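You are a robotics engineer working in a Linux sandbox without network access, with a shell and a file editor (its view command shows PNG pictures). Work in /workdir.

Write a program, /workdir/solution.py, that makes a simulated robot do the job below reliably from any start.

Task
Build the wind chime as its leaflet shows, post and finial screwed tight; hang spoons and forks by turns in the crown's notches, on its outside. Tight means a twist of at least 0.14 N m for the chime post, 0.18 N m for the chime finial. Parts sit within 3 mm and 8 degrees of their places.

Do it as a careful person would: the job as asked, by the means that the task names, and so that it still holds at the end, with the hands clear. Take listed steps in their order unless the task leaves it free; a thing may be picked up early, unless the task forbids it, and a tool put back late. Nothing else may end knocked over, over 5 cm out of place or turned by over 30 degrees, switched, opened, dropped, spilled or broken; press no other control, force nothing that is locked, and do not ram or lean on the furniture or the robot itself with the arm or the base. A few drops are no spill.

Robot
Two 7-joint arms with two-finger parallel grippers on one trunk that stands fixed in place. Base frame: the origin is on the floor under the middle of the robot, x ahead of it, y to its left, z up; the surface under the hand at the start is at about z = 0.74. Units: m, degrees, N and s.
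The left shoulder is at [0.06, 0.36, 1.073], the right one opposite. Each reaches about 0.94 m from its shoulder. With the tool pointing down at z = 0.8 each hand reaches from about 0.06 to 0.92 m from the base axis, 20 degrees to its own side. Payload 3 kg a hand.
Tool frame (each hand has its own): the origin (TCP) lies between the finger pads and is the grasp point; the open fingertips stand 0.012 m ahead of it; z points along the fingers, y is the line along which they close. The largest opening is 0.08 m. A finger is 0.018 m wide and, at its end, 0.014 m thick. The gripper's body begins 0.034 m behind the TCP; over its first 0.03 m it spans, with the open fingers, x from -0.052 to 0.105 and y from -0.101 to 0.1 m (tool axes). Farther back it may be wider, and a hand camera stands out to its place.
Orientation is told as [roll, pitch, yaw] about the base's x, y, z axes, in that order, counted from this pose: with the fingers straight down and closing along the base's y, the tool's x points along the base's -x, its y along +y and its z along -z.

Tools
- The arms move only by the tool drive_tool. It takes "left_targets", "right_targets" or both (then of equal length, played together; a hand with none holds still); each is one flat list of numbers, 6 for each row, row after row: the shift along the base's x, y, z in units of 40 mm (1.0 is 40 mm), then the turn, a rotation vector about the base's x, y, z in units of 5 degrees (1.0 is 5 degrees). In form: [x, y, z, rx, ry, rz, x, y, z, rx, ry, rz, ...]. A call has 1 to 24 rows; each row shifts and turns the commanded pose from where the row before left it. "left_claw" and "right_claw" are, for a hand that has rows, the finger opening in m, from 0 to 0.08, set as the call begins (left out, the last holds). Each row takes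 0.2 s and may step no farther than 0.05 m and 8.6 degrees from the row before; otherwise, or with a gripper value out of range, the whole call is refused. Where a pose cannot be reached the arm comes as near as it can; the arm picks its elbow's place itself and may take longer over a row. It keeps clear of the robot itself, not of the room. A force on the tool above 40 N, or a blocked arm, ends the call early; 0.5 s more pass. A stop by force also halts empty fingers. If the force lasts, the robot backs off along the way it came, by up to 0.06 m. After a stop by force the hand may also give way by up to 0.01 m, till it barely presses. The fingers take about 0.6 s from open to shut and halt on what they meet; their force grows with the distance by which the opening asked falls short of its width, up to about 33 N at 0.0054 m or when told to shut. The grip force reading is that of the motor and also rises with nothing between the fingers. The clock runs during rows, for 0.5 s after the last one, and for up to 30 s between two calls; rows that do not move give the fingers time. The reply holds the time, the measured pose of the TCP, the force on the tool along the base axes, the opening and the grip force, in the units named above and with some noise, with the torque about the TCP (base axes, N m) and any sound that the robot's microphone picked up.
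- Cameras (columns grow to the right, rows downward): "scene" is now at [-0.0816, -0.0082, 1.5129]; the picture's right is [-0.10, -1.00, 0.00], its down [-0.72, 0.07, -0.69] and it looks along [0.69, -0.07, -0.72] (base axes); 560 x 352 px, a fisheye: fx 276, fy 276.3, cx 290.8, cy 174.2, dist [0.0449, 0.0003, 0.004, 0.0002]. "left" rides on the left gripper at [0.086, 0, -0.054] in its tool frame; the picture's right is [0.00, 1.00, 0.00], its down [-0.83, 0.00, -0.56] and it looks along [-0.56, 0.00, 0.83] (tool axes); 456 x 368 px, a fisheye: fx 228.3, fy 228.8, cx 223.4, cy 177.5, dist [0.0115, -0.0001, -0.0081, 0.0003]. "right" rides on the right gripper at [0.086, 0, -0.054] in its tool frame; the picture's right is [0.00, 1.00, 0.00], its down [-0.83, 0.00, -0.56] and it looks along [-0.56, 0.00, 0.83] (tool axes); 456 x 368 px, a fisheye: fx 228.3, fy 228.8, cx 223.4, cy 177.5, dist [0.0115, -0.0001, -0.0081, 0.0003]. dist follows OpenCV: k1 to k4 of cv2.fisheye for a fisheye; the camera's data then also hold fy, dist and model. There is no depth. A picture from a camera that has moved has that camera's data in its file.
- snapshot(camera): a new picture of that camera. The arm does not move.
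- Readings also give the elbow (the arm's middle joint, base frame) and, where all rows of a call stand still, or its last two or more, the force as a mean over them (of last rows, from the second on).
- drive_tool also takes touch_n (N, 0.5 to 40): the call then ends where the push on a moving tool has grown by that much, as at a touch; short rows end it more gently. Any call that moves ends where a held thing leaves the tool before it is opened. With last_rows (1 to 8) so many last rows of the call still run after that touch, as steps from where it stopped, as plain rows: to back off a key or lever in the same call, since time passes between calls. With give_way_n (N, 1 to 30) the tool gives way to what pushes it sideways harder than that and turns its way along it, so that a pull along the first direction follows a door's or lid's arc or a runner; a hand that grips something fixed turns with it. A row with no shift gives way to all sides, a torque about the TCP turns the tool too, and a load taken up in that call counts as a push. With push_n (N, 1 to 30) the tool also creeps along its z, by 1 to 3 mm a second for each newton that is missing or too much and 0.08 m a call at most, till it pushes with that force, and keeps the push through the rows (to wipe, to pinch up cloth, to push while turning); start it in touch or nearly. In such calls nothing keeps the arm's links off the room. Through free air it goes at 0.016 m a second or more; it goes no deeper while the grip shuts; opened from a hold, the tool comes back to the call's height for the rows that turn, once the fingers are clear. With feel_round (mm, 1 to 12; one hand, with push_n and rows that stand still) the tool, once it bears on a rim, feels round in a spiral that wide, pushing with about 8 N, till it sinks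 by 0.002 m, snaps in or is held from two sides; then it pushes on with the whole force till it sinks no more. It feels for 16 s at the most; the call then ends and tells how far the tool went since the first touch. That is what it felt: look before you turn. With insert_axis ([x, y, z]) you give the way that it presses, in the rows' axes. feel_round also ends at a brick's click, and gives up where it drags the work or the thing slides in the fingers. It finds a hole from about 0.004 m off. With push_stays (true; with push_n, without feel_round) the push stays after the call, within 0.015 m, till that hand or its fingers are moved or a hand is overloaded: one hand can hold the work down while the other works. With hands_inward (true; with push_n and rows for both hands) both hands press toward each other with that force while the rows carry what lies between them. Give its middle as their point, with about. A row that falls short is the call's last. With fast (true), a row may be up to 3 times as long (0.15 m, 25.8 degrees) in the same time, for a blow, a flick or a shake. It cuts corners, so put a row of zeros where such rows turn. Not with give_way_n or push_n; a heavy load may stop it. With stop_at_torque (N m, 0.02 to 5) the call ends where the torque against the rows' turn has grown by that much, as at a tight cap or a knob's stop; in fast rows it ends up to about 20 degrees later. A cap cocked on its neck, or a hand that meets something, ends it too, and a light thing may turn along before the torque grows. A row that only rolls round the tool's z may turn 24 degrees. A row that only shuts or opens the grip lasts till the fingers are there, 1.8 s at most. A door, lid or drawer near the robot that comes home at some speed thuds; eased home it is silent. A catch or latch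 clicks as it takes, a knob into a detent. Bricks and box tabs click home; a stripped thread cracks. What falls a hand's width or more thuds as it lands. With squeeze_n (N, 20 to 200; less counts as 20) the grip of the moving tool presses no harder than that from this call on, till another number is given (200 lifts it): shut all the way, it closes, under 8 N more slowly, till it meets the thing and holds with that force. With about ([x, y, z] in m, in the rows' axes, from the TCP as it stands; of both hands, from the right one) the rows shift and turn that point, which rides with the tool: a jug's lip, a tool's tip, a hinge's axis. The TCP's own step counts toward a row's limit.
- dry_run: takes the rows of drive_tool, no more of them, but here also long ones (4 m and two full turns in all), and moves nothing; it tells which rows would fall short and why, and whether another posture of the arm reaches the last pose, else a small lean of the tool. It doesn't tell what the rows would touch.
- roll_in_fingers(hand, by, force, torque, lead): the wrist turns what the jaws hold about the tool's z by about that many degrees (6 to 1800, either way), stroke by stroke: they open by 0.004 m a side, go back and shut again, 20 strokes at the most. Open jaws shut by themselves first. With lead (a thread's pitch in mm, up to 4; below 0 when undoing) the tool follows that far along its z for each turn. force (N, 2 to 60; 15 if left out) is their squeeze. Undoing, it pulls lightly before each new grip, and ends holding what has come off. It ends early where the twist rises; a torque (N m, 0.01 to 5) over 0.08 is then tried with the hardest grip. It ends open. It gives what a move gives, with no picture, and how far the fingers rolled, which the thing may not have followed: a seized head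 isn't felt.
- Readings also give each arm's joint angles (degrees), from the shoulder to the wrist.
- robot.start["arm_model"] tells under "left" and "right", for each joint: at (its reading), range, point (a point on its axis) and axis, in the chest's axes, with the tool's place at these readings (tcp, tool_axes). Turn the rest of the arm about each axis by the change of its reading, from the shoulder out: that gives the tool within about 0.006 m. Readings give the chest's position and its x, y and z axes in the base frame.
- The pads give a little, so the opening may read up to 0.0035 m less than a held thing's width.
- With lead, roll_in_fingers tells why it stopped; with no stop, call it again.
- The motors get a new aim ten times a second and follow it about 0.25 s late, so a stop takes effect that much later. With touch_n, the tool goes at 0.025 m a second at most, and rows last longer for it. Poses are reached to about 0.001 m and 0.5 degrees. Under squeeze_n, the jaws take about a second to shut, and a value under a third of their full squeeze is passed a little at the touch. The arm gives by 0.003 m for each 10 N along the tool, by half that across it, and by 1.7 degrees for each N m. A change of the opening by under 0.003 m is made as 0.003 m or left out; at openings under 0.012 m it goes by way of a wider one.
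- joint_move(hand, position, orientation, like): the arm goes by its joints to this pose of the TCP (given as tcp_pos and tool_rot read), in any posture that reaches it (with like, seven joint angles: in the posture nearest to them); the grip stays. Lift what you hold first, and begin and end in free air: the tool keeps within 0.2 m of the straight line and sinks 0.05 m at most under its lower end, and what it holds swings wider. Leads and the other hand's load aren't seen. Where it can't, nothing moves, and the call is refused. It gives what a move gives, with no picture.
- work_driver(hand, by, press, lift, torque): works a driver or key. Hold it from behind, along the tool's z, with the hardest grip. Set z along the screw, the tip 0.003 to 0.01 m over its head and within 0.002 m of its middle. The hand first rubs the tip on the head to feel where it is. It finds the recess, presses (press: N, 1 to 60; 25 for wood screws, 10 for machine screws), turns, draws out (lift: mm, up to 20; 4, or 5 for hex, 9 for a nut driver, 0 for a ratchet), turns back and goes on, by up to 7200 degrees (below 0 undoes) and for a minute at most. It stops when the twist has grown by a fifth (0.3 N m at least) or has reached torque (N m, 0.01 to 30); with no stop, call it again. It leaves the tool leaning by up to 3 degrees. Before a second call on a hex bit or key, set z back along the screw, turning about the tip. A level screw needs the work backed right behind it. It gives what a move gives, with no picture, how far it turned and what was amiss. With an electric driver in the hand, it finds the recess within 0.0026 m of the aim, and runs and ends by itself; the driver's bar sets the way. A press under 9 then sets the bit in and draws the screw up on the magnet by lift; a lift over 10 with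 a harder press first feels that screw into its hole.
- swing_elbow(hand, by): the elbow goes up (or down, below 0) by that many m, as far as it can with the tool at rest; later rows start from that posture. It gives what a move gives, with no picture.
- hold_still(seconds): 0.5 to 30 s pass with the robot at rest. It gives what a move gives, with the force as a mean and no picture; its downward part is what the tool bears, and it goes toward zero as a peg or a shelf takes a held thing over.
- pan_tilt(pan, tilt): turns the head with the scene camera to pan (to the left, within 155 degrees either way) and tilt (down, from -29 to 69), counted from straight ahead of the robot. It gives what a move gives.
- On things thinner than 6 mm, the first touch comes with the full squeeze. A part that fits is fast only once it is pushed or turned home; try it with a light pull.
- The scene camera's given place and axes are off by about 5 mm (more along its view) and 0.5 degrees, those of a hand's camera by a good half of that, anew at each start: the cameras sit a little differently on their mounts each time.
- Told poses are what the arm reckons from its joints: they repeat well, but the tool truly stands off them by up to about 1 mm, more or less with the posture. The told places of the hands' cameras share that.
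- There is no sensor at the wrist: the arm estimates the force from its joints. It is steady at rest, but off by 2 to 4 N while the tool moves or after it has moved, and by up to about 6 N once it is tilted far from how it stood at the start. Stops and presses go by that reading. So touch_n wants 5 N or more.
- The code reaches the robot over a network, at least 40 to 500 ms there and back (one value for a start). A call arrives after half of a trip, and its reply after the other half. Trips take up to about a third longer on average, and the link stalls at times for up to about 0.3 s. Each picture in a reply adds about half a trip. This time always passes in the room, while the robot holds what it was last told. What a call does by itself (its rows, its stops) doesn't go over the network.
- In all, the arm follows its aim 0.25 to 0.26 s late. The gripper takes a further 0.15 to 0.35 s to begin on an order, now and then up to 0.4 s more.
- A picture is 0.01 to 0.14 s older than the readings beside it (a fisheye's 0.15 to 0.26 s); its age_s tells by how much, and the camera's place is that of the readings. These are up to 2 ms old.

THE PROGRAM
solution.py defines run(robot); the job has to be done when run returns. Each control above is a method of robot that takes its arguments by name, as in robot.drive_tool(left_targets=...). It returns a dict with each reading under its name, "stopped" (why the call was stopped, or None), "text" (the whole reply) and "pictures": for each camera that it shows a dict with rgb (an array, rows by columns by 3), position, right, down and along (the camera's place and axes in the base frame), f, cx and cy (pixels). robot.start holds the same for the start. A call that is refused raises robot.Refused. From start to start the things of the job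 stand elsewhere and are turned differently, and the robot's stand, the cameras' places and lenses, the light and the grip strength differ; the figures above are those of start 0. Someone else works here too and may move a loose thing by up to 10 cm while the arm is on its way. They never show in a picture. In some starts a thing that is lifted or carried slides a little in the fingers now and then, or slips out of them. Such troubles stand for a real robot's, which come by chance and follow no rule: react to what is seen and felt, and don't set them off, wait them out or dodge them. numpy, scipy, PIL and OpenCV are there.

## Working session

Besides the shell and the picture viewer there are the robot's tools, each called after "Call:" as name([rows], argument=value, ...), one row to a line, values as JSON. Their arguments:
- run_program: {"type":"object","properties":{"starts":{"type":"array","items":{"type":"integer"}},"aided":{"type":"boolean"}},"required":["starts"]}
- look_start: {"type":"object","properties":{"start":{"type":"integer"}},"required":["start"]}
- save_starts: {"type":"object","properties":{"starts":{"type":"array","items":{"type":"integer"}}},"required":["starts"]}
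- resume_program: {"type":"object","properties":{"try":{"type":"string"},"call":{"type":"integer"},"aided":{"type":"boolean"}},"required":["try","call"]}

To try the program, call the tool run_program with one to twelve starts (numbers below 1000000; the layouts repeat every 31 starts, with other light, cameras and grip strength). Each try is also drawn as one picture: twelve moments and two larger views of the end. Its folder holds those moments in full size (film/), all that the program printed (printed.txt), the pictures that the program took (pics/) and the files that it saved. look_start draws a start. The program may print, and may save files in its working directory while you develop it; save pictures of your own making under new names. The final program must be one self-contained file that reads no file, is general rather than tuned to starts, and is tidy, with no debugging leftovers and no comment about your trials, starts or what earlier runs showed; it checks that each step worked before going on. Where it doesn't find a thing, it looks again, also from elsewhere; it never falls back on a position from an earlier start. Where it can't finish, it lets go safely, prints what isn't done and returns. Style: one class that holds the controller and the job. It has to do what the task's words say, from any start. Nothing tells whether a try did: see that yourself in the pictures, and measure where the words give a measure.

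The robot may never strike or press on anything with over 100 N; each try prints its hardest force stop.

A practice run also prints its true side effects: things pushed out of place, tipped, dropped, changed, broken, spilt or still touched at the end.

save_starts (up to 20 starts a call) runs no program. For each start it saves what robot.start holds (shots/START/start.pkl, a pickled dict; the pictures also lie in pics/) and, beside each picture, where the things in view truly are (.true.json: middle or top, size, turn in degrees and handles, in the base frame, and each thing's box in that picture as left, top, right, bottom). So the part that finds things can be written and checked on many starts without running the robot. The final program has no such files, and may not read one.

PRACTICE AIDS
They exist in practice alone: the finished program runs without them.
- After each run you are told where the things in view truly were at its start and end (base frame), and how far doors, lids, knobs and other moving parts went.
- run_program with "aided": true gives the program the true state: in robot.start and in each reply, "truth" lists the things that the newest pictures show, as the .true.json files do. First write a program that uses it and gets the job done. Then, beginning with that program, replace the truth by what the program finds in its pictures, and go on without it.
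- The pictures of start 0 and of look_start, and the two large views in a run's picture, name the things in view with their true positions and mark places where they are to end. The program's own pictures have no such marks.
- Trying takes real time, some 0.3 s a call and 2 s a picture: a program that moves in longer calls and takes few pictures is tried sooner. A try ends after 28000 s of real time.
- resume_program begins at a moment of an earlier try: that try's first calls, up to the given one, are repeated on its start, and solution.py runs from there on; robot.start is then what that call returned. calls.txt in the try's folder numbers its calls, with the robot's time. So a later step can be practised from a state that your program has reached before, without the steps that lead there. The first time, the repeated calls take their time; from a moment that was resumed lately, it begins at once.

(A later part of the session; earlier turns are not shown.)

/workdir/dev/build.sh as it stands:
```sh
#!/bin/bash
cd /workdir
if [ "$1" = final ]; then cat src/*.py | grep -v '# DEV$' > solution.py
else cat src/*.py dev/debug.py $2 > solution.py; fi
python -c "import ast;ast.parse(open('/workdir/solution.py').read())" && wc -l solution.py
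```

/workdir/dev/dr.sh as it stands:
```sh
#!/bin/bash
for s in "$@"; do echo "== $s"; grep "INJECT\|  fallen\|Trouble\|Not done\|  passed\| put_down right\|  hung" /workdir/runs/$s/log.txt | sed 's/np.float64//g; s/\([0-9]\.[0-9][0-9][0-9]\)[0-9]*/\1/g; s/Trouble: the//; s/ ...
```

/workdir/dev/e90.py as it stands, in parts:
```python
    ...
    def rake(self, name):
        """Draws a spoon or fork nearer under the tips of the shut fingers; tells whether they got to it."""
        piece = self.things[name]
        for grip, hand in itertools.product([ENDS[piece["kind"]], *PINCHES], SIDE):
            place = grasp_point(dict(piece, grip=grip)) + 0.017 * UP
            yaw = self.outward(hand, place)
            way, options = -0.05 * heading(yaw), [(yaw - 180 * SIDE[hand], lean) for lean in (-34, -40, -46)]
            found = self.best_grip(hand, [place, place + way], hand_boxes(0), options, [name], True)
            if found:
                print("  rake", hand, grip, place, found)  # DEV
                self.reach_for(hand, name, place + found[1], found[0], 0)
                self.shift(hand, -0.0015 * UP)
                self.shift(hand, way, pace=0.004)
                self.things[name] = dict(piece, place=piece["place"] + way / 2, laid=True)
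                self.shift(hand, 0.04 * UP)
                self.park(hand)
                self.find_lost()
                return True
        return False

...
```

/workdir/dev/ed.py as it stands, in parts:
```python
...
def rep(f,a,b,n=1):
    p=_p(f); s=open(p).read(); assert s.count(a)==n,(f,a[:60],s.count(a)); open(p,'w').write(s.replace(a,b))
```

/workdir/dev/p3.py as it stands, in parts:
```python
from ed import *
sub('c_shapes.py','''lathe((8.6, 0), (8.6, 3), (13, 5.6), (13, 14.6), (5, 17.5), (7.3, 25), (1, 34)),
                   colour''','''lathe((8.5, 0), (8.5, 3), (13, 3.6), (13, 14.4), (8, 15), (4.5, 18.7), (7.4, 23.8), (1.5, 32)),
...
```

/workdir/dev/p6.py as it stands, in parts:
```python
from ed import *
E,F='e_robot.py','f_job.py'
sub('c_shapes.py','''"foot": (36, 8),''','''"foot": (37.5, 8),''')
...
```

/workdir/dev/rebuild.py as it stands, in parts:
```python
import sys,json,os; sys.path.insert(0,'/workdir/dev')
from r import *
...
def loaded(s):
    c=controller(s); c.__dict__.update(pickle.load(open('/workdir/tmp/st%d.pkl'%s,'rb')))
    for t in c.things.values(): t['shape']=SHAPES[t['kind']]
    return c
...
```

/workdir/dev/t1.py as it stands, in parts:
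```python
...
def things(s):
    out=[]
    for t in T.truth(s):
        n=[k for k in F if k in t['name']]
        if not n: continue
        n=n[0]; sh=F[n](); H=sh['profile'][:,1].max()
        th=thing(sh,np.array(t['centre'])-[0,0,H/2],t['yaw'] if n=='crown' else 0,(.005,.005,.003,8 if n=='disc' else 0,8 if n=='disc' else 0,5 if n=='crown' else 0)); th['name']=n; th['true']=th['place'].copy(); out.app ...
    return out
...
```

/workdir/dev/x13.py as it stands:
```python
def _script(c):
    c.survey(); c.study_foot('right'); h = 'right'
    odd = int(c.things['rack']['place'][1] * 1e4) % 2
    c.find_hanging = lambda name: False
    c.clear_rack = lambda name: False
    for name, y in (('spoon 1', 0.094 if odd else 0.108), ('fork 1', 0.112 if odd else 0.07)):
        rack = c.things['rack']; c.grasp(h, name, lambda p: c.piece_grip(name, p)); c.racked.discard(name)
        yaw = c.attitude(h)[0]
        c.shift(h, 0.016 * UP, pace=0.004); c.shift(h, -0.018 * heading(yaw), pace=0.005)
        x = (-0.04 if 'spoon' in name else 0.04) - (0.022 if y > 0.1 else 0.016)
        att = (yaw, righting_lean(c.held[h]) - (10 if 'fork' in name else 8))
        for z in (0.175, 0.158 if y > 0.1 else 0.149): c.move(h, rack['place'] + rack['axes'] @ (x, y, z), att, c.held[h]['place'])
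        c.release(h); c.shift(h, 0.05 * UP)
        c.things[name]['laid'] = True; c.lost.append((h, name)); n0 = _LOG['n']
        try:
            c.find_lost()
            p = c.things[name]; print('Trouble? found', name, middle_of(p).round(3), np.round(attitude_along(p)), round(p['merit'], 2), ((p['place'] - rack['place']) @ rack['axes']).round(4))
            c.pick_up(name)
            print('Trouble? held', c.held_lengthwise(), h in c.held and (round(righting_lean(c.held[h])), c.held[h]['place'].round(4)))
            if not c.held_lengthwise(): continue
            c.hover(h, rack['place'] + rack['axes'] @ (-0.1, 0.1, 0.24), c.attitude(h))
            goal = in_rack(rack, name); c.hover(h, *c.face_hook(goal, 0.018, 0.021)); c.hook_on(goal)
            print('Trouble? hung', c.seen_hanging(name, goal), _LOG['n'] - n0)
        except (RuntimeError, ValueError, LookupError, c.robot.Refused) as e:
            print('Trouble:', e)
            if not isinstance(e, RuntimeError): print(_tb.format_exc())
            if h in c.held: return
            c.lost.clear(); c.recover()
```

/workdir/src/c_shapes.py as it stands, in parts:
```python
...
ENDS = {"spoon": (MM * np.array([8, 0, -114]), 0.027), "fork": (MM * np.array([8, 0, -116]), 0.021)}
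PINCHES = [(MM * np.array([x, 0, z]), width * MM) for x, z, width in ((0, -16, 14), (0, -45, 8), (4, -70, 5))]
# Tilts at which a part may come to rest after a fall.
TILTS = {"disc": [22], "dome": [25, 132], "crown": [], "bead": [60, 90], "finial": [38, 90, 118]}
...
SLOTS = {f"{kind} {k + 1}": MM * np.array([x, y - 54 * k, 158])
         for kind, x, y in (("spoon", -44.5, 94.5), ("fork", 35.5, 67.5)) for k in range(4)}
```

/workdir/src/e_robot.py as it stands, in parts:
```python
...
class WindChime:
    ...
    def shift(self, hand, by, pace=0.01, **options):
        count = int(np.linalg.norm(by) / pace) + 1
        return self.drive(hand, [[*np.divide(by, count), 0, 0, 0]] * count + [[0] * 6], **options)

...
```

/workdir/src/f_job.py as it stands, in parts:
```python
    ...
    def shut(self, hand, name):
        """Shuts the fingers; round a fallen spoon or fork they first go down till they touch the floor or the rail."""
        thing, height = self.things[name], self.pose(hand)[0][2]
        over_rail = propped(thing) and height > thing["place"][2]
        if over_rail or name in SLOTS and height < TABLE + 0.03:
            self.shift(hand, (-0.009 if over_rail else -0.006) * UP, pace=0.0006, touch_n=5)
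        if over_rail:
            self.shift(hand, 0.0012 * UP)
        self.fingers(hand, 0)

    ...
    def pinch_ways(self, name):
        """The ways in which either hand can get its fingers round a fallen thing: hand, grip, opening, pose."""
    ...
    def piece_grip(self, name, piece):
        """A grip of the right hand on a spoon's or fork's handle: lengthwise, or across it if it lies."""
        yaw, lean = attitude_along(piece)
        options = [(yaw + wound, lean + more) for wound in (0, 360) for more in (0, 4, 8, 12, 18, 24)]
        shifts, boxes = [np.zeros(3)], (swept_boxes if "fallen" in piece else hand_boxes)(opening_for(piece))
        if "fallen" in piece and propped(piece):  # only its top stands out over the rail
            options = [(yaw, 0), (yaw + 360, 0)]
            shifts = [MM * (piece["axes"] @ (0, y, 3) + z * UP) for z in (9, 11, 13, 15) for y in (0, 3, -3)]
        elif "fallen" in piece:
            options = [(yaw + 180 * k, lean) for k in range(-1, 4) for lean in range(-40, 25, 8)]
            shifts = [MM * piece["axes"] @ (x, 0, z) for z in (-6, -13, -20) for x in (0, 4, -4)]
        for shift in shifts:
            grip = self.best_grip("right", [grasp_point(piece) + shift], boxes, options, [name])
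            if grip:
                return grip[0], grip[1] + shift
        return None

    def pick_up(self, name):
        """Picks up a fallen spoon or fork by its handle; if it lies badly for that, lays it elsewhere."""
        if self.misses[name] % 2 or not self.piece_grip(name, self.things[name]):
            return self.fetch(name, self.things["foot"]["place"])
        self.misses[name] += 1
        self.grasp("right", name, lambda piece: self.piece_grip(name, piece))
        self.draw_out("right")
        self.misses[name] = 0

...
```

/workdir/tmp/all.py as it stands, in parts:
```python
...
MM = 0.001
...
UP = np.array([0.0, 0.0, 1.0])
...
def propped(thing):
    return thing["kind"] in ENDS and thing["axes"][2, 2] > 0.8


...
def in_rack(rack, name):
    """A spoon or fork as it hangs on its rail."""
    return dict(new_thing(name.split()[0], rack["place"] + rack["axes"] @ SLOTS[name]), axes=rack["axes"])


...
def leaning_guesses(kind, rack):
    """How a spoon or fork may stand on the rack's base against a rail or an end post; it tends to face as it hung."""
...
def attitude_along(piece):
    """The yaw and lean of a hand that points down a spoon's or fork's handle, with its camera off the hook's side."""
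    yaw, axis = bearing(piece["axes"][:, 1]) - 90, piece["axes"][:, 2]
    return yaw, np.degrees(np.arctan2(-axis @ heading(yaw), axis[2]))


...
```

Call:
run_program(starts=[130,132,125,129], aided=true)

```text
start 130: the program ran to its end; ended at 93 s after 52 calls; force stops 0; side effects: none; picture: runs/073_start130/film.png
truly, at the start (base frame, m): chime foot middle [0.772, -0.114, 0.757], turned 113.0 degrees; clapper disc middle [0.594, 0.221, 0.756], turned -23.0 degrees; copper tube middle [0.775, 0.215, 0.783], turned -90.0 degrees; chime bead middle [0.645, 0.321, 0.75], turned -67.0 degrees; copper crown middle [0.8, 0.09, 0.757], turned -90.0 degrees; chime bead middle [0.681, 0.142, 0.758], turned -108.0 degrees; chime dome middle [0.67, 0.065, 0.761], turned -90.0 degrees; chime spoon middle [0.675, -0.307, 0.831], turned -64.0 degrees; chime fork middle [0.759, -0.298, 0.831], turned -64.0 degrees; chime spoon middle [0.698, -0.356, 0.831], turned -64.0 degrees; chime fork middle [0.783, -0.347, 0.831], turned -64.0 degrees; chime spoon middle [0.722, -0.405, 0.831], turned -64.0 degrees; chime fork middle [0.806, -0.396, 0.831], turned -64.0 degrees; chime spoon middle [0.745, -0.454, 0.831], turned -64.0 degrees; chime fork middle [0.829, -0.444, 0.831], turned -64.0 degrees; chime post middle [0.845, 0.215, 0.864], turned -90.0 degrees
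truly, at the end (base frame, m): chime foot middle [0.772, -0.114, 0.757], turned 113.0 degrees; clapper disc middle [0.594, 0.221, 0.756], turned -23.0 degrees; copper tube middle [0.775, 0.215, 0.783], turned -90.0 degrees; chime bead middle [0.645, 0.321, 0.75], turned -67.0 degrees; copper crown middle [0.8, 0.09, 0.757], turned -90.0 degrees; chime bead middle [0.681, 0.142, 0.758], turned -108.0 degrees; chime dome middle [0.67, 0.065, 0.761], turned -90.0 degrees; chime spoon middle [0.675, -0.307, 0.831], turned -64.0 degrees; chime fork middle [0.759, -0.298, 0.831], turned -64.0 degrees; chime spoon middle [0.698, -0.356, 0.831], turned -64.0 degrees; chime fork middle [0.783, -0.347, 0.831], turned -64.0 degrees; chime spoon middle [0.722, -0.405, 0.831], turned -64.0 degrees; chime fork middle [0.806, -0.396, 0.831], turned -64.0 degrees; chime spoon middle [0.745, -0.454, 0.831], turned -64.0 degrees; chime post middle [0.845, 0.215, 0.864], turned -90.0 degrees; chime finial middle [0.628, -0.029, 0.751], turned -164.0 degrees
^^^^^^^^^^^^^^^^^^^^^^^^^^^^^^^^^^^^^^^^^^^^^^^^^^^^^^^^^^^^^^^^^^^^^^^^^^^^^^^^^^^^^^^^^^^^
AttributeError: Can't get local object '_script.<locals>.<lambda>'

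END cpu 19

start 132: the program ran to its end; ended at 103 s after 52 calls; force stops 0; side effects: none; picture: runs/073_start132/film.png
truly, at the start (base frame, m): chime foot middle [0.771, -0.024, 0.757], turned -60.0 degrees; clapper disc middle [0.592, 0.292, 0.756], turned 14.0 degrees; copper tube middle [0.775, 0.315, 0.783], turned -90.0 degrees; chime bead middle [0.688, 0.401, 0.75], turned 133.0 degrees; copper crown middle [0.8, 0.19, 0.757], turned -90.0 degrees; chime bead middle [0.618, 0.428, 0.75], turned 60.0 degrees; chime dome middle [0.67, 0.165, 0.761], turned -90.0 degrees; chime spoon middle [0.733, -0.225, 0.831], turned -109.0 degrees; chime fork middle [0.799, -0.277, 0.831], turned -109.0 degrees; chime spoon middle [0.715, -0.276, 0.831], turned -109.0 degrees; chime fork middle [0.782, -0.328, 0.831], turned -109.0 degrees; chime spoon middle [0.698, -0.327, 0.831], turned -109.0 degrees; chime fork middle [0.764, -0.379, 0.831], turned -109.0 degrees; chime spoon middle [0.68, -0.378, 0.831], turned -109.0 degrees; chime fork middle [0.746, -0.43, 0.831], turned -109.0 degrees; chime post middle [0.845, 0.315, 0.864], turned -90.0 degrees
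truly, at the end (base frame, m): chime foot middle [0.771, -0.024, 0.757], turned -60.0 degrees; clapper disc middle [0.592, 0.292, 0.756], turned 14.0 degrees; copper tube middle [0.775, 0.315, 0.783], turned -90.0 degrees; chime bead middle [0.688, 0.401, 0.75], turned 133.0 degrees; copper crown middle [0.8, 0.19, 0.757], turned -90.0 degrees; chime bead middle [0.618, 0.428, 0.75], turned 60.0 degrees; chime dome middle [0.67, 0.165, 0.761], turned -90.0 degrees; chime spoon middle [0.733, -0.225, 0.831], turned -109.0 degrees; chime fork middle [0.799, -0.277, 0.831], turned -109.0 degrees; chime spoon middle [0.715, -0.276, 0.831], turned -109.0 degrees; chime spoon middle [0.698, -0.327, 0.831], turned -109.0 degrees; chime fork middle [0.764, -0.379, 0.831], turned -109.0 degrees; chime spoon middle [0.68, -0.378, 0.831], turned -109.0 degrees; chime fork middle [0.746, -0.43, 0.831], turned -109.0 degrees; chime post middle [0.845, 0.315, 0.864], turned -90.0 degrees; chime finial middle [0.644, 0.099, 0.754], turned -69.0 degrees
^^^^^^^^^^^^^^^^^^^^^^^^^^^^^^^^^^^^^^^^^^^^^^^^^^^^^^^^^^^^^^^^^^^^^^^^^^^^^^^^^^^^^^^^^^^^
AttributeError: Can't get local object '_script.<locals>.<lambda>'

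END cpu 21

start 125: the program ran to its end; ended at 102 s after 60 calls; force stops 0; side effects: none; picture: runs/073_start125/film.png
truly, at the start (base frame, m): chime foot middle [0.782, -0.082, 0.757], turned -112.0 degrees; clapper disc middle [0.64, 0.245, 0.756], turned -90.0 degrees; copper tube middle [0.775, 0.265, 0.783], turned -90.0 degrees; chime bead middle [0.601, 0.356, 0.75], turned -62.0 degrees; copper crown middle [0.8, 0.14, 0.757], turned -90.0 degrees; chime bead middle [0.558, 0.167, 0.75], turned -101.0 degrees; chime dome middle [0.67, 0.115, 0.761], turned -90.0 degrees; chime spoon middle [0.66, -0.266, 0.831], turned -84.0 degrees; chime fork middle [0.743, -0.285, 0.831], turned -84.0 degrees; chime spoon middle [0.666, -0.319, 0.831], turned -84.0 degrees; chime fork middle [0.748, -0.339, 0.831], turned -84.0 degrees; chime spoon middle [0.671, -0.373, 0.831], turned -84.0 degrees; chime fork middle [0.754, -0.392, 0.831], turned -84.0 degrees; chime spoon middle [0.677, -0.427, 0.831], turned -84.0 degrees; chime fork middle [0.76, -0.446, 0.831], turned -84.0 degrees; chime post middle [0.845, 0.265, 0.864], turned -90.0 degrees
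truly, at the end (base frame, m): chime foot middle [0.782, -0.082, 0.757], turned -112.0 degrees; clapper disc middle [0.64, 0.245, 0.756], turned -90.0 degrees; copper tube middle [0.775, 0.265, 0.783], turned -90.0 degrees; chime bead middle [0.601, 0.356, 0.75], turned -62.0 degrees; copper crown middle [0.8, 0.14, 0.757], turned -90.0 degrees; chime bead middle [0.558, 0.167, 0.75], turned -101.0 degrees; chime dome middle [0.67, 0.115, 0.761], turned -90.0 degrees; chime spoon middle [0.66, -0.266, 0.831], turned -84.0 degrees; chime fork middle [0.743, -0.285, 0.831], turned -84.0 degrees; chime spoon middle [0.666, -0.319, 0.831], turned -84.0 degrees; chime fork middle [0.748, -0.339, 0.831], turned -84.0 degrees; chime spoon middle [0.671, -0.373, 0.831], turned -84.0 degrees; chime fork middle [0.754, -0.392, 0.831], turned -84.0 degrees; chime spoon middle [0.677, -0.427, 0.831], turned -84.0 degrees; chime fork middle [0.76, -0.446, 0.831], turned -84.0 degrees; chime post middle [0.845, 0.265, 0.864], turned -90.0 degrees
^^^^^^^^^^^^^^^^^^^^^^^^^^^^^^^^^^^^^^^^^^^^^^^^^^^^^^^^^^^^^^^^^^^^^^^^^^^^^^^^^^^^^^^^^^^^
AttributeError: Can't get local object '_script.<locals>.<lambda>'

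END cpu 21

start 129: the program ran to its end; ended at 118 s after 61 calls; force stops 0; side effects: none; picture: runs/073_start129/film.png
truly, at the start (base frame, m): chime foot middle [0.763, -0.027, 0.757], turned 87.0 degrees; clapper disc middle [0.596, 0.314, 0.756], turned -95.0 degrees; copper tube middle [0.772, 0.337, 0.783], turned -75.0 degrees; chime bead middle [0.672, 0.237, 0.758], turned 16.0 degrees; copper crown middle [0.827, 0.222, 0.757], turned -75.0 degrees; chime bead middle [0.716, 0.298, 0.758], turned -102.0 degrees; chime dome middle [0.708, 0.165, 0.761], turned -75.0 degrees; chime spoon middle [0.715, -0.178, 0.831], turned -95.0 degrees; chime fork middle [0.793, -0.212, 0.831], turned -95.0 degrees; chime spoon middle [0.711, -0.231, 0.831], turned -95.0 degrees; chime fork middle [0.788, -0.266, 0.831], turned -95.0 degrees; chime spoon middle [0.706, -0.285, 0.831], turned -95.0 degrees; chime fork middle [0.783, -0.32, 0.831], turned -95.0 degrees; chime spoon middle [0.701, -0.339, 0.831], turned -95.0 degrees; chime fork middle [0.779, -0.374, 0.831], turned -95.0 degrees; chime post middle [0.839, 0.355, 0.864], turned -75.0 degrees
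truly, at the end (base frame, m): chime foot middle [0.826, -0.052, 0.757], turned 86.0 degrees; clapper disc middle [0.596, 0.314, 0.756], turned -95.0 degrees; copper tube middle [0.772, 0.337, 0.783], turned -75.0 degrees; chime bead middle [0.672, 0.237, 0.758], turned 16.0 degrees; copper crown middle [0.827, 0.222, 0.757], turned -75.0 degrees; chime bead middle [0.716, 0.298, 0.758], turned -102.0 degrees; chime dome middle [0.708, 0.165, 0.761], turned -75.0 degrees; chime spoon middle [0.715, -0.178, 0.831], turned -95.0 degrees; chime fork middle [0.793, -0.212, 0.831], turned -95.0 degrees; chime spoon middle [0.711, -0.231, 0.831], turned -95.0 degrees; chime fork middle [0.788, -0.266, 0.831], turned -95.0 degrees; chime spoon middle [0.706, -0.285, 0.831], turned -95.0 degrees; chime fork middle [0.783, -0.32, 0.831], turned -95.0 degrees; chime spoon middle [0.701, -0.339, 0.831], turned -95.0 degrees; chime fork middle [0.779, -0.374, 0.831], turned -95.0 degrees; chime post middle [0.839, 0.355, 0.864], turned -75.0 degrees
^^^^^^^^^^^^^^^^^^^^^^^^^^^^^^^^^^^^^^^^^^^^^^^^^^^^^^^^^^^^^^^^^^^^^^^^^^^^^^^^^^^^^^^^^^^^
AttributeError: Can't get local object '_script.<locals>.<lambda>'

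END cpu 20
```

```bash
cd /workdir; sed -i 's/c.find_hanging = lambda name/type(c).find_hanging = lambda self, name/; s/c.clear_rack = lambda name/type(c).clear_rack = lambda self, name/' dev/x13.py; dev/build.sh dev dev/x13.py
```

```text
2530 solution.py
```

Call:
run_program(starts=[130,132,125,129], aided=true)

```text
start 130: the program ran to its end; ended at 557 s after 263 calls; force stops 0; side effects: none; picture: runs/074_start130/film.png
truly, at the start (base frame, m): chime foot middle [0.772, -0.114, 0.757], turned 113.0 degrees; clapper disc middle [0.594, 0.221, 0.756], turned -23.0 degrees; copper tube middle [0.775, 0.215, 0.783], turned -90.0 degrees; chime bead middle [0.645, 0.321, 0.75], turned -67.0 degrees; copper crown middle [0.8, 0.09, 0.757], turned -90.0 degrees; chime bead middle [0.681, 0.142, 0.758], turned -108.0 degrees; chime dome middle [0.67, 0.065, 0.761], turned -90.0 degrees; chime spoon middle [0.675, -0.307, 0.831], turned -64.0 degrees; chime fork middle [0.759, -0.298, 0.831], turned -64.0 degrees; chime spoon middle [0.698, -0.356, 0.831], turned -64.0 degrees; chime fork middle [0.783, -0.347, 0.831], turned -64.0 degrees; chime spoon middle [0.722, -0.405, 0.831], turned -64.0 degrees; chime fork middle [0.806, -0.396, 0.831], turned -64.0 degrees; chime spoon middle [0.745, -0.454, 0.831], turned -64.0 degrees; chime fork middle [0.829, -0.444, 0.831], turned -64.0 degrees; chime post middle [0.845, 0.215, 0.864], turned -90.0 degrees
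truly, at the end (base frame, m): chime foot middle [0.772, -0.114, 0.757], turned 113.0 degrees; clapper disc middle [0.594, 0.221, 0.756], turned -23.0 degrees; copper tube middle [0.775, 0.215, 0.783], turned -90.0 degrees; chime bead middle [0.645, 0.321, 0.75], turned -67.0 degrees; copper crown middle [0.8, 0.09, 0.757], turned -90.0 degrees; chime bead middle [0.681, 0.142, 0.758], turned -108.0 degrees; chime dome middle [0.67, 0.065, 0.761], turned -90.0 degrees; chime spoon middle [0.61, -0.347, 0.749], turned -81.0 degrees; chime fork middle [0.761, -0.335, 0.754], turned -163.0 degrees; chime spoon middle [0.699, -0.356, 0.831], turned -65.0 degrees; chime fork middle [0.783, -0.347, 0.831], turned -65.0 degrees; chime spoon middle [0.722, -0.405, 0.831], turned -65.0 degrees; chime fork middle [0.806, -0.395, 0.831], turned -65.0 degrees; chime spoon middle [0.745, -0.453, 0.831], turned -65.0 degrees; chime fork middle [0.829, -0.444, 0.831], turned -65.0 degrees; chime post middle [0.845, 0.215, 0.864], turned -90.0 degrees
Trouble? found spoon 1 [ 0.649 -0.306  0.817] [ 30. -19.] 0.77 [-0.04    0.1081  0.141 ]
Trouble: the spoon 1 could not be grasped
Trouble? found fork 1 [ 0.739 -0.304  0.817] [ 26. -16.] 1.01 [0.0386 0.0715 0.1418]
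Trouble? held True (17, array([-0.0009,  0.    ,  0.009 ]))

END cpu 170

start 132: the program ran to its end; ended at 374 s after 178 calls; force stops 0; side effects: chime spoon0 is still touched; picture: runs/074_start132/film.png
truly, at the start (base frame, m): chime foot middle [0.771, -0.024, 0.757], turned -60.0 degrees; clapper disc middle [0.592, 0.292, 0.756], turned 14.0 degrees; copper tube middle [0.775, 0.315, 0.783], turned -90.0 degrees; chime bead middle [0.688, 0.401, 0.75], turned 133.0 degrees; copper crown middle [0.8, 0.19, 0.757], turned -90.0 degrees; chime bead middle [0.618, 0.428, 0.75], turned 60.0 degrees; chime dome middle [0.67, 0.165, 0.761], turned -90.0 degrees; chime spoon middle [0.733, -0.225, 0.831], turned -109.0 degrees; chime fork middle [0.799, -0.277, 0.831], turned -109.0 degrees; chime spoon middle [0.715, -0.276, 0.831], turned -109.0 degrees; chime fork middle [0.782, -0.328, 0.831], turned -109.0 degrees; chime spoon middle [0.698, -0.327, 0.831], turned -109.0 degrees; chime fork middle [0.764, -0.379, 0.831], turned -109.0 degrees; chime spoon middle [0.68, -0.378, 0.831], turned -109.0 degrees; chime fork middle [0.746, -0.43, 0.831], turned -109.0 degrees; chime post middle [0.845, 0.315, 0.864], turned -90.0 degrees
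truly, at the end (base frame, m): chime foot middle [0.771, -0.024, 0.757], turned -60.0 degrees; clapper disc middle [0.592, 0.292, 0.756], turned 14.0 degrees; copper tube middle [0.775, 0.315, 0.783], turned -90.0 degrees; chime bead middle [0.688, 0.401, 0.75], turned 133.0 degrees; copper crown middle [0.8, 0.19, 0.757], turned -90.0 degrees; chime bead middle [0.618, 0.428, 0.75], turned 60.0 degrees; chime dome middle [0.67, 0.165, 0.761], turned -90.0 degrees; chime spoon middle [0.735, -0.269, 0.994], turned 93.0 degrees; chime fork middle [0.728, -0.325, 0.753], turned -144.0 degrees; chime spoon middle [0.718, -0.276, 0.831], turned -105.0 degrees; chime fork middle [0.782, -0.329, 0.831], turned -109.0 degrees; chime spoon middle [0.698, -0.327, 0.831], turned -109.0 degrees; chime fork middle [0.764, -0.38, 0.831], turned -110.0 degrees; chime spoon middle [0.68, -0.378, 0.831], turned -109.0 degrees; chime fork middle [0.746, -0.431, 0.831], turned -110.0 degrees; chime post middle [0.845, 0.315, 0.864], turned -90.0 degrees
Trouble? found spoon 1 [ 0.715 -0.208  0.815] [-15. -17.] 0.9 [-0.0416  0.1054  0.1394]
Trouble? held False (-90, array([0.012 , 0.    , 0.0009]))
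^^^^^^^^^^^^
  File "solution.py", line 1510, in grasp
    raise RuntimeError(f"the {name} could not be grasped")
RuntimeError: the fork 1 could not be grasped

END cpu 72

start 125: the program ran to its end; ended at 608 s after 296 calls; force stops 0; side effects: none; picture: runs/074_start125/film.png
truly, at the start (base frame, m): chime foot middle [0.782, -0.082, 0.757], turned -112.0 degrees; clapper disc middle [0.64, 0.245, 0.756], turned -90.0 degrees; copper tube middle [0.775, 0.265, 0.783], turned -90.0 degrees; chime bead middle [0.601, 0.356, 0.75], turned -62.0 degrees; copper crown middle [0.8, 0.14, 0.757], turned -90.0 degrees; chime bead middle [0.558, 0.167, 0.75], turned -101.0 degrees; chime dome middle [0.67, 0.115, 0.761], turned -90.0 degrees; chime spoon middle [0.66, -0.266, 0.831], turned -84.0 degrees; chime fork middle [0.743, -0.285, 0.831], turned -84.0 degrees; chime spoon middle [0.666, -0.319, 0.831], turned -84.0 degrees; chime fork middle [0.748, -0.339, 0.831], turned -84.0 degrees; chime spoon middle [0.671, -0.373, 0.831], turned -84.0 degrees; chime fork middle [0.754, -0.392, 0.831], turned -84.0 degrees; chime spoon middle [0.677, -0.427, 0.831], turned -84.0 degrees; chime fork middle [0.76, -0.446, 0.831], turned -84.0 degrees; chime post middle [0.845, 0.265, 0.864], turned -90.0 degrees
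truly, at the end (base frame, m): chime foot middle [0.782, -0.082, 0.757], turned -112.0 degrees; clapper disc middle [0.64, 0.245, 0.756], turned -90.0 degrees; copper tube middle [0.775, 0.265, 0.783], turned -90.0 degrees; chime bead middle [0.601, 0.356, 0.75], turned -62.0 degrees; copper crown middle [0.8, 0.14, 0.757], turned -90.0 degrees; chime bead middle [0.558, 0.167, 0.75], turned -101.0 degrees; chime dome middle [0.67, 0.115, 0.761], turned -90.0 degrees; chime spoon middle [0.659, -0.266, 0.831], turned -83.0 degrees; chime fork middle [0.69, -0.251, 0.754], turned -83.0 degrees; chime spoon middle [0.666, -0.319, 0.831], turned -84.0 degrees; chime fork middle [0.748, -0.338, 0.831], turned -84.0 degrees; chime spoon middle [0.672, -0.372, 0.831], turned -84.0 degrees; chime fork middle [0.754, -0.392, 0.831], turned -84.0 degrees; chime spoon middle [0.677, -0.426, 0.831], turned -84.0 degrees; chime fork middle [0.76, -0.446, 0.831], turned -84.0 degrees; chime post middle [0.845, 0.265, 0.864], turned -90.0 degrees
Trouble? found spoon 1 [ 0.643 -0.27   0.818] [  3. -14.] 0.9 [-0.0405  0.0911  0.1431]
Trouble? held True (15, array([-0.0006, -0.    ,  0.0068]))
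Trouble? hung True 67
Trouble? found fork 1 [ 0.714 -0.244  0.816] [  5. -19.] 0.75 [0.0379 0.11   0.14  ]
Trouble: the fork 1 could not be grasped

END cpu 172

start 129: the program ran to its end; ended at 369 s after 153 calls; force stops 0; side effects: none; picture: runs/074_start129/film.png
truly, at the start (base frame, m): chime foot middle [0.763, -0.027, 0.757], turned 87.0 degrees; clapper disc middle [0.596, 0.314, 0.756], turned -95.0 degrees; copper tube middle [0.772, 0.337, 0.783], turned -75.0 degrees; chime bead middle [0.672, 0.237, 0.758], turned 16.0 degrees; copper crown middle [0.827, 0.222, 0.757], turned -75.0 degrees; chime bead middle [0.716, 0.298, 0.758], turned -102.0 degrees; chime dome middle [0.708, 0.165, 0.761], turned -75.0 degrees; chime spoon middle [0.715, -0.178, 0.831], turned -95.0 degrees; chime fork middle [0.793, -0.212, 0.831], turned -95.0 degrees; chime spoon middle [0.711, -0.231, 0.831], turned -95.0 degrees; chime fork middle [0.788, -0.266, 0.831], turned -95.0 degrees; chime spoon middle [0.706, -0.285, 0.831], turned -95.0 degrees; chime fork middle [0.783, -0.32, 0.831], turned -95.0 degrees; chime spoon middle [0.701, -0.339, 0.831], turned -95.0 degrees; chime fork middle [0.779, -0.374, 0.831], turned -95.0 degrees; chime post middle [0.839, 0.355, 0.864], turned -75.0 degrees
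truly, at the end (base frame, m): chime foot middle [0.858, -0.01, 0.757], turned 87.0 degrees; clapper disc middle [0.596, 0.314, 0.756], turned -95.0 degrees; copper tube middle [0.772, 0.337, 0.783], turned -75.0 degrees; chime bead middle [0.672, 0.237, 0.758], turned 16.0 degrees; copper crown middle [0.827, 0.222, 0.757], turned -75.0 degrees; chime bead middle [0.716, 0.298, 0.758], turned -102.0 degrees; chime dome middle [0.708, 0.165, 0.761], turned -75.0 degrees; chime spoon middle [0.685, -0.197, 0.753], turned 171.0 degrees; chime fork middle [0.778, -0.168, 0.815], turned -96.0 degrees; chime spoon middle [0.712, -0.23, 0.831], turned -96.0 degrees; chime fork middle [0.788, -0.263, 0.831], turned -96.0 degrees; chime spoon middle [0.706, -0.282, 0.831], turned -96.0 degrees; chime fork middle [0.783, -0.317, 0.831], turned -96.0 degrees; chime spoon middle [0.701, -0.335, 0.831], turned -96.0 degrees; chime fork middle [0.778, -0.37, 0.831], turned -96.0 degrees; chime post middle [0.839, 0.355, 0.864], turned -75.0 degrees
Trouble? found spoon 1 [ 0.685 -0.195  0.753] [-100.  -87.] 1.04 [-0.0736  0.0077  0.0162]
Trouble: the spoon 1 is out of reach
Trouble? found fork 1 [ 0.682 -0.195  0.761] [-99. -88.] 0.95 [-0.075   0.0069  0.0234]
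Trouble: the fork 1 is out of reach

END cpu 114
```

```bash
cd /workdir; f(){ grep -A$3 "Trouble? found $2" runs/074_start$1/log.txt | grep -v "park\|joint r\|view\|study\|raise_el" | sed 's/np.float64//g; s/  */ /g; s/ q .*//; s/Tz [-0-9.]* //' | cut -c1-125; }; echo 130; f 130 spoon 36; echo; echo 130 fork; f 130 fork 62| tail -n +8; echo 132; f 132 spoon 36; echo 125; f 125 fork 36
```

```text
130
Trouble? found spoon 1 [ 0.649 -0.306 0.817] [ 30. -19.] 0.77 [-0.04 0.1081 0.141 ]
#102 pick_up spoon 1
 #102 grasp right spoon 1 .
 #102 close_in right spoon 1 .
 .103 drive r t198 [0.7823, -0.4355, 0.9674] [-0.1, 0.1, -54.6] F [-0.2, -0.2, -0.4] w 0.0797 0.0
 .104 drive r t202 [0.6677, -0.2975, 0.9654] [-0.2, 0.0, 30.5] F [0.8, 0.0, 0.7] w 0.0797 0.0
 .105 swing r t202 [0.6677, -0.2975, 0.9653] [-0.2, 0.1, 30.4] F [0.8, 0.0, 0.7] w 0.0797 0.1
 >> 105 right hand out of reach, approached as far as the arm can: row 1
 close spoon 1 [ 0.669 -0.297 0.8807] [0.285 0.141 0.948] 0.58
 .107 drive r t205 [0.6688, -0.2979, 0.9212] [0.2, -0.2, 30.4] F [0.0, 0.3, 0.3] w 0.0304 0.0
 close spoon 1 [ 0.668 -0.2973 0.8823] [0.276 0.139 0.951] 0.58
 .109 drive r t208 [0.6668, -0.2973, 0.8924] [-0.1, 0.2, 30.4] F [0.7, 0.3, 0.4] w 0.0304 0.2
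 close spoon 1 [ 0.6691 -0.2964 0.8805] [0.284 0.144 0.948] 0.54
 .111 drive r t209 [0.6687, -0.2967, 0.891] [-0.1, 0.2, 30.4] F [1.5, 0.0, 0.3] w 0.0304 0.1
 .112 drive r t210 [0.6687, -0.2967, 0.891] [-0.1, 0.2, 30.4] F [1.4, 0.0, 0.3] w 0.0304 0.0
 .113 drive r t211 [0.6675, -0.2975, 0.8904] [-0.1, 0.2, 30.4] F [0.5, 0.3, 0.8] w 0.0304 0.0
 .114 drive r t212 [0.6687, -0.297, 0.8905] [-0.1, 0.2, 30.4] F [0.4, 0.3, 1.0] w 0.0304 0.0
 #114 shut right spoon 1
 .115 drive r t214 [0.6686, -0.297, 0.8905] [-0.1, 0.2, 30.4] F [-0.1, 0.2, 1.5] w 0.0304 0.0
 >> 115 stopped in row 5 (right hand): the force on the tool changed by as much as was asked; the commanded pose now lies on 
 .116 drive r t215 [0.6687, -0.2969, 0.8913] [-0.1, 0.2, 30.4] F [0.3, 0.4, 0.6] w 0.0304 0.1
 .117 drive r t217 [0.6687, -0.2969, 0.8913] [-0.1, 0.2, 30.4] F [1.2, 2.1, 0.2] w 0.0 21.7
 .118 drive r t219 [0.6687, -0.2969, 0.8913] [-0.1, 0.2, 30.4] F [1.2, 2.1, 0.2] w 0.0301 0.0
 .119 drive r t220 [0.6682, -0.2971, 0.9317] [-0.1, 0.2, 30.4] F [1.1, 1.0, 0.6] w 0.0301 0.1
 #119 search right spoon 1
 #119 find_fallen spoon 1
 #119 look_round right [0.6498, -0.3062, 0.97]
 .120 drive r t222 [0.668, -0.2966, 0.9698] [0.3, 0.1, 30.5] F [0.0, 0.2, 0.7] w 0.08 0.0
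 .121 drive r t226 [0.6355, -0.2922, 0.9693] [-0.2, 0.1, 135.3] F [0.6, 0.1, 0.5] w 0.08 0.1
 .123 drive r t229 [0.6637, -0.2922, 0.9711] [0.0, -0.3, 45.4] F [0.7, 0.3, 0.4] w 0.08 0.1

130 fork
 .215 drive r t457 [0.755, -0.2956, 0.9199] [0.0, 0.0, 26.2] F [0.9, 1.7, 0.2] w 0.0299 0.1
 close fork 1 [ 0.7553 -0.2954 0.8826] [0.246 0.131 0.96 ] 0.57
 .217 drive r t460 [0.7541, -0.2954, 0.8904] [0.0, 0.0, 26.2] F [0.4, 0.7, 2.9] w 0.0299 0.0
 >> 217 stopped in row 8 (right hand): the force on the tool changed by as much as was asked; the commanded pose now lies on 
 .218 drive r t462 [0.7541, -0.2954, 0.9306] [0.0, 0.0, 26.2] F [0.2, 0.6, -1.1] w 0.0299 0.1
 #218 search right fork 1
 #218 find_fallen fork 1
 #218 look_round right [0.7385, -0.3044, 0.97]
 .219 drive r t463 [0.7542, -0.2959, 0.9699] [0.2, 0.1, 26.2] F [1.3, 1.2, -0.2] w 0.0798 0.1
 .220 drive r t467 [0.7241, -0.2889, 0.9701] [-0.3, -0.1, 135.0] F [1.3, 1.0, 0.3] w 0.0798 0.0
 .222 drive r t471 [0.7521, -0.2901, 0.9701] [0.1, -0.1, 44.4] F [0.8, 0.9, 0.8] w 0.0798 0.1
 .224 drive r t474 [0.7522, -0.319, 0.9703] [0.3, 0.1, -45.6] F [0.9, 1.1, -0.5] w 0.0798 0.0
 #225 fallen_pieces fork 1 [0.7385, -0.3044, 0.74] 0.2
 guess [ 0.74 -0.3036 0.8197] 1.08 ((26.2030715295803), (-15.65603797899749))
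 #225 look_at_piece .
 .226 drive r t494 [0.7415, -0.2945, 0.97] [-0.3, -0.1, -2.7] F [1.2, 0.5, 0.9] w 0.0798 0.1
 .227 drive r t495 [0.7409, -0.2944, 0.9153] [0.2, 0.0, -2.7] F [0.2, 0.7, -0.4] w 0.0798 0.0
 .229 drive r t496 [0.7405, -0.2946, 0.9247] [-0.3, 0.1, -2.7] F [1.1, 1.1, -0.4] w 0.0798 0.0
 .230 drive r t498 [0.7435, -0.3022, 0.925] [0.0, 0.1, 27.3] F [0.4, 0.6, 0.6] w 0.0798 0.1
 .232 drive r t500 [0.7478, -0.3073, 0.9251] [0.1, -0.1, 57.1] F [0.1, 1.4, -0.1] w 0.0798 0.1
 #233 fallen_pieces fork 1 [0.74, -0.3036, 0.8197] 0.04
 fallen [(array([ 0.7386, -0.3042, 0.8164]), (1.02), ((26.596244623155584), (-16.304114750895568)))]
 guess [ 0.62 -0.3477 0.7466] 0.79 ((-173.6179604896751), (85.5644268383797))
 guess [ 0.7553 -0.473 0.7779] 0.76 ((-241.80723274352536), (63.154876562690255))
 #233 close_in right fork 1 .
 .234 drive r t508 [0.7483, -0.3075, 0.9635] [0.1, -0.1, 57.0] F [1.1, 1.0, -0.2] w 0.0798 0.0
 .235 drive r t510 [0.7547, -0.2958, 0.9621] [0.0, 0.1, 26.6] F [-0.1, 1.1, 0.5] w 0.0798 0.0
 close fork 1 [ 0.7553 -0.2954 0.8812] [0.246 0.13 0.961] 0.58
 .237 drive r t513 [0.7549, -0.2955, 0.9189] [0.0, 0.2, 26.6] F [0.3, 1.8, 0.5] w 0.0294 0.1
 close fork 1 [ 0.7561 -0.2949 0.8811] [0.251 0.132 0.959] 0.56
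 .239 drive r t515 [0.7551, -0.2956, 0.8903] [-0.3, -0.2, 26.7] F [0.2, 1.2, 2.8] w 0.0296 0.0
 close fork 1 [ 0.7568 -0.2945 0.8814] [0.255 0.135 0.957] 0.56
 .241 drive r t516 [0.7562, -0.2953, 0.8906] [0.0, -0.5, 26.6] F [-0.8, 0.2, 4.9] w 0.0294 0.0
 .242 drive r t517 [0.7562, -0.2953, 0.8906] [0.0, -0.6, 26.6] F [-1.3, 0.5, 6.6] w 0.0294 0.1
 .243 drive r t518 [0.7562, -0.2953, 0.8906] [0.0, -0.7, 26.6] F [-0.5, -1.4, 9.4] w 0.0294 0.0
 .244 drive r t519 [0.7563, -0.2953, 0.8906] [0.0, -0.7, 26.6] F [-1.6, -1.6, 11.3] w 0.0294 0.0
 #244 shut right fork 1
 .245 drive r t521 [0.7563, -0.2951, 0.8907] [0.1, -0.5, 26.6] F [0.2, 0.4, 0.2] w 0.0294 0.0
 >> 245 stopped in row 7 (right hand): the force on the tool changed by as much as was asked; the commanded pose now lies on 
 .246 drive r t522 [0.7554, -0.2941, 0.8914] [0.1, -0.5, 26.6] F [0.7, 0.1, 0.0] w 0.0294 0.2
 .247 drive r t524 [0.7555, -0.2941, 0.8918] [0.1, -0.5, 26.6] F [0.6, 0.4, 0.9] w 0.0122 30.2
132
Trouble? found spoon 1 [ 0.715 -0.208 0.815] [-15. -17.] 0.9 [-0.0416 0.1054 0.1394]
#104 pick_up spoon 1
 #104 grasp right spoon 1 .
 #104 close_in right spoon 1 .
 .105 drive r t211 [0.7359, -0.4281, 0.9672] [-0.1, 0.1, 9.4] F [0.7, -2.5, -2.0] w 0.0797 0.0
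 .106 drive r t214 [0.7339, -0.2138, 0.9663] [0.2, -0.1, -14.6] F [-0.3, -2.0, -1.9] w 0.0797 0.0
 close spoon 1 [ 0.7335 -0.2139 0.8793] [ 0.266 -0.086 0.96 ] 0.58
 .108 drive r t217 [0.7333, -0.2137, 0.9252] [0.2, -0.1, -14.5] F [0.1, -1.7, -1.6] w 0.03 0.0
 close spoon 1 [ 0.7321 -0.2133 0.8813] [ 0.241 -0.08 0.967] 0.62
 .110 drive r t220 [0.7309, -0.2131, 0.8954] [-0.3, 0.1, -15.1] F [-1.8, -2.1, -0.5] w 0.03 0.0
 close spoon 1 [ 0.7324 -0.2134 0.8808] [ 0.245 -0.082 0.966] 0.6
 .112 drive r t222 [0.7321, -0.2129, 0.8958] [-0.3, 0.1, -15.1] F [-1.5, -2.4, -0.7] w 0.03 0.0
 .113 drive r t223 [0.7322, -0.2129, 0.8958] [-0.3, 0.1, -15.1] F [-1.5, -2.4, -0.7] w 0.03 0.0
 .114 drive r t224 [0.7314, -0.2143, 0.8957] [-0.3, 0.1, -15.1] F [-1.1, -2.2, -0.4] w 0.03 0.0
 .115 drive r t225 [0.732, -0.213, 0.8957] [-0.3, 0.1, -15.1] F [-0.8, -1.9, -0.2] w 0.03 0.1
 #115 shut right spoon 1
 .116 drive r t229 [0.7322, -0.2126, 0.8905] [-0.3, 0.1, -15.1] F [0.0, -1.8, 0.8] w 0.03 0.1
 >> 116 stopped in row 16 (right hand): the force on the tool changed by as much as was asked; the commanded pose now lies on
 .117 drive r t230 [0.7322, -0.2125, 0.8913] [-0.3, 0.1, -15.1] F [0.0, -1.4, -0.6] w 0.03 0.1
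 .118 drive r t232 [0.732, -0.2126, 0.8914] [-0.3, 0.1, -15.1] F [0.4, -2.2, -1.4] w 0.0 23.1
 >> 118 heard: thud
 .119 drive r t235 [0.732, -0.2126, 0.8914] [-0.3, 0.1, -15.1] F [0.2, -2.2, -1.4] w 0.03 0.1
 .120 drive r t237 [0.7314, -0.2127, 0.9312] [-0.3, 0.1, -15.1] F [-0.8, -2.2, -0.7] w 0.03 0.0
 #120 search right spoon 1
 #120 find_fallen spoon 1
 #120 look_round right [0.7157, -0.2079, 0.97]
 .121 drive r t238 [0.7319, -0.2129, 0.9702] [0.1, 0.2, -15.0] F [-1.8, -1.4, -2.1] w 0.0797 0.1
 .122 drive r t244 [0.6997, -0.1975, 0.97] [-0.1, -0.1, 143.1] F [0.7, -0.8, -0.8] w 0.0797 0.0
 .124 drive r t248 [0.7279, -0.1914, 0.9703] [0.4, -0.1, 53.1] F [-0.5, -1.6, -0.6] w 0.0797 0.1
 .126 drive r t252 [0.7321, -0.2204, 0.9697] [0.1, 0.1, -37.2] F [-0.2, 0.8, -1.4] w 0.0797 0.0
125
Trouble? found fork 1 [ 0.714 -0.244 0.816] [ 5. -19.] 0.75 [0.0379 0.11 0.14 ]
#184 pick_up fork 1
 #184 grasp right fork 1 .
 #184 close_in right fork 1 .
 .185 drive r t351 [0.6525, -0.3281, 0.9687] [0.1, 0.1, 37.7] F [-0.9, 0.0, 0.8] w 0.0801 0.0
 .186 drive r t353 [0.7347, -0.2429, 0.9667] [0.0, 0.1, 5.4] F [-0.1, -0.2, 1.1] w 0.0801 0.1
 close fork 1 [ 0.7346 -0.2421 0.8803] [0.306 0.033 0.951] 0.51
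 .188 drive r t356 [0.7335, -0.2419, 0.9254] [0.0, 0.1, 5.4] F [0.8, 0.8, 1.6] w 0.0306 0.1
 close fork 1 [ 0.7369 -0.2422 0.8779] [0.32 0.03 0.947] 0.52
 .190 drive r t358 [0.7356, -0.2426, 0.8932] [-0.1, -0.3, 5.4] F [0.8, 1.9, -0.5] w 0.0306 0.1
 close fork 1 [ 0.7374 -0.242 0.8797] [0.327 0.031 0.944] 0.51
 .192 drive r t359 [0.7368, -0.2417, 0.8943] [-0.1, -0.3, 5.4] F [0.9, 1.3, -0.3] w 0.0306 0.0
 .193 drive r t360 [0.7369, -0.2428, 0.8931] [-0.1, -0.3, 5.4] F [0.8, 1.3, -1.4] w 0.0306 0.1
 .194 drive r t361 [0.7354, -0.2417, 0.894] [-0.1, -0.3, 5.4] F [1.3, 0.9, 0.2] w 0.0306 0.1
 .195 drive r t362 [0.7365, -0.2415, 0.8938] [-0.1, -0.3, 5.4] F [0.8, 0.6, 0.9] w 0.0306 0.0
 #195 shut right fork 1
 .196 drive r t365 [0.7366, -0.2424, 0.8897] [-0.1, -0.2, 5.4] F [0.4, 1.9, 0.4] w 0.0306 0.0
 >> 196 stopped in row 13 (right hand): the force on the tool changed by as much as was asked; the commanded pose now lies on
 .197 drive r t366 [0.7364, -0.2423, 0.8904] [-0.1, -0.3, 5.4] F [1.2, 1.9, 0.1] w 0.0306 0.0
 .198 drive r t368 [0.7364, -0.2423, 0.8905] [-0.1, -0.3, 5.4] F [0.4, -0.3, -0.1] w 0.0 20.5
 .199 drive r t370 [0.7364, -0.2423, 0.8905] [-0.1, -0.3, 5.4] F [0.4, -0.3, 0.0] w 0.0299 0.1
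 .200 drive r t372 [0.7362, -0.2419, 0.9306] [-0.1, -0.3, 5.4] F [-0.8, 0.3, 0.3] w 0.0299 0.1
 #200 search right fork 1
 #200 find_fallen fork 1
 #200 look_round right [0.7151, -0.2441, 0.97]
 .201 drive r t373 [0.7363, -0.2424, 0.9699] [-0.1, -0.3, 5.4] F [-1.2, 0.2, -1.9] w 0.0796 0.1
 .202 drive r t378 [0.7004, -0.2302, 0.9696] [0.0, 0.2, 140.2] F [-0.9, -0.3, -0.8] w 0.0796 0.1
 .204 drive r t382 [0.7274, -0.2286, 0.97] [0.4, -0.1, 49.8] F [0.3, 0.6, -1.9] w 0.0796 0.2
 .206 drive r t385 [0.7304, -0.2572, 0.9699] [-0.2, 0.3, -40.2] F [2.0, 0.2, -1.5] w 0.0796 0.0
```

```bash
cd /workdir/dev; cat > /tmp/e3.py <<'EOF'
import sys; sys.path.insert(0,'/workdir/dev')
from ed import rep, method
rep('c_shapes.py','''PINCHES = [(MM * np.array([x, 0, z]), width * MM) for x, z, width in ((0, -16, 14), (0, -45, 8), (4, -70, 5))]''',
'''PINCHES = [(MM * np.array([x, 0, z]), width * MM)
           for x, z, width in ((0, -16, 14), (0, -32, 10), (0, -45, 8), (4, -70, 5))]''')
rep('f_job.py','''shifts = [MM * (piece["axes"] @ (0, y, 3) + z * UP) for z in (9, 11, 13, 15) for y in (0, 3, -3)]''',
'''shifts = [MM * (piece["axes"] @ (0, y, 3) + 16 * UP) for y in (0, 3, -3)]''')
rep('f_job.py','''        if over_rail:
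            self.shift(hand, 0.0012 * UP)
''','')
rep('f_job.py','''        if self.misses[name] % 2 or not self.piece_grip(name, self.things[name]):
''','''        piece = self.things[name]
        if self.misses[name] % 2 or not self.piece_grip(name, piece) or propped(piece) and any(self.pinch_ways(name)):
''')
EOF
python3 /tmp/e3.py; cd ..; dev/build.sh dev; cd dev; cat > t94.py <<'EOF'
from rebuild import *
import time
from multiprocessing import Pool
def f(a):
    s,name,x,y,tilt,gone=a
    c=loaded(s); r=c.things['rack']
    for n in SLOTS:
        if n not in c.built or 'fork' in n: c.things.pop(n,None)
    for n in list(SLOTS)[list(SLOTS).index(name)+1:]: c.things[n]=in_rack(r,n)
    G=[g for g in leaning_guesses(name.split()[0],r) if g['bonus'] and (g['axes'][:,2]@r['axes'])[0]>0]
    p=min(G,key=lambda g:np.linalg.norm(((g['place']-r['place'])@r['axes'])[:2]-(x,y))+abs(g['axes'][2,2]-np.cos(np.radians(tilt))))
    c.things[name]=p; t=time.time()
    w=[(h,g[0][2],round(o,3),np.round(a-np.array([attitude_along(p)[0],0])).tolist()) for h,g,o,pl,a in itertools.islice(c.pinch_ways(name),1)]
    return s,name,y,tilt,bool(c.piece_grip(name,p)),w,round(time.time()-t)
with Pool(4) as P:
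    for o in P.imap(f,[(s,n,x,y,t,0) for s in (130,132) for n,x,ys in (('spoon 1',-.04,(.075,.094,.108)),('spoon 3',-.04,(-.013,.06)),('fork 1',.04,(.068,.09)),('fork 4',.04,(0,))) for y in ys for t in (15,)]): print(str(o).replace('np.float64',''))
EOF
OMP_NUM_THREADS=1 timeout 150 python3 t94.py
```

```text
2502 solution.py
(130, 'spoon 1', 0.075, 15, False, [], 28)
(130, 'spoon 1', 0.094, 15, True, [], 28)
(130, 'spoon 1', 0.108, 15, True, [], 28)
(130, 'spoon 3', -0.013, 15, True, [], 27)
(130, 'spoon 3', 0.06, 15, True, [('right', (-0.045), (0.02), [180.0, -42.0])], 2)
(130, 'fork 1', 0.068, 15, True, [], 26)
(130, 'fork 1', 0.09, 15, True, [], 26)
(130, 'fork 4', 0, 15, True, [], 23)
(132, 'spoon 1', 0.075, 15, False, [('right', (-0.07), (0.017), [180.0, -42.0])], 2)
(132, 'spoon 1', 0.094, 15, True, [], 31)
(132, 'spoon 1', 0.108, 15, True, [], 25)
(132, 'spoon 3', -0.013, 15, True, [('right', (-0.045), (0.023), [170.0, -42.0])], 6)
(132, 'spoon 3', 0.06, 15, True, [('right', (-0.045), (0.02), [180.0, -42.0])], 2)
(132, 'fork 1', 0.068, 15, True, [], 21)
(132, 'fork 1', 0.09, 15, True, [], 19)
(132, 'fork 4', 0, 15, True, [('right', (-0.045), (0.02), [180.0, -12.0])], 1)
```

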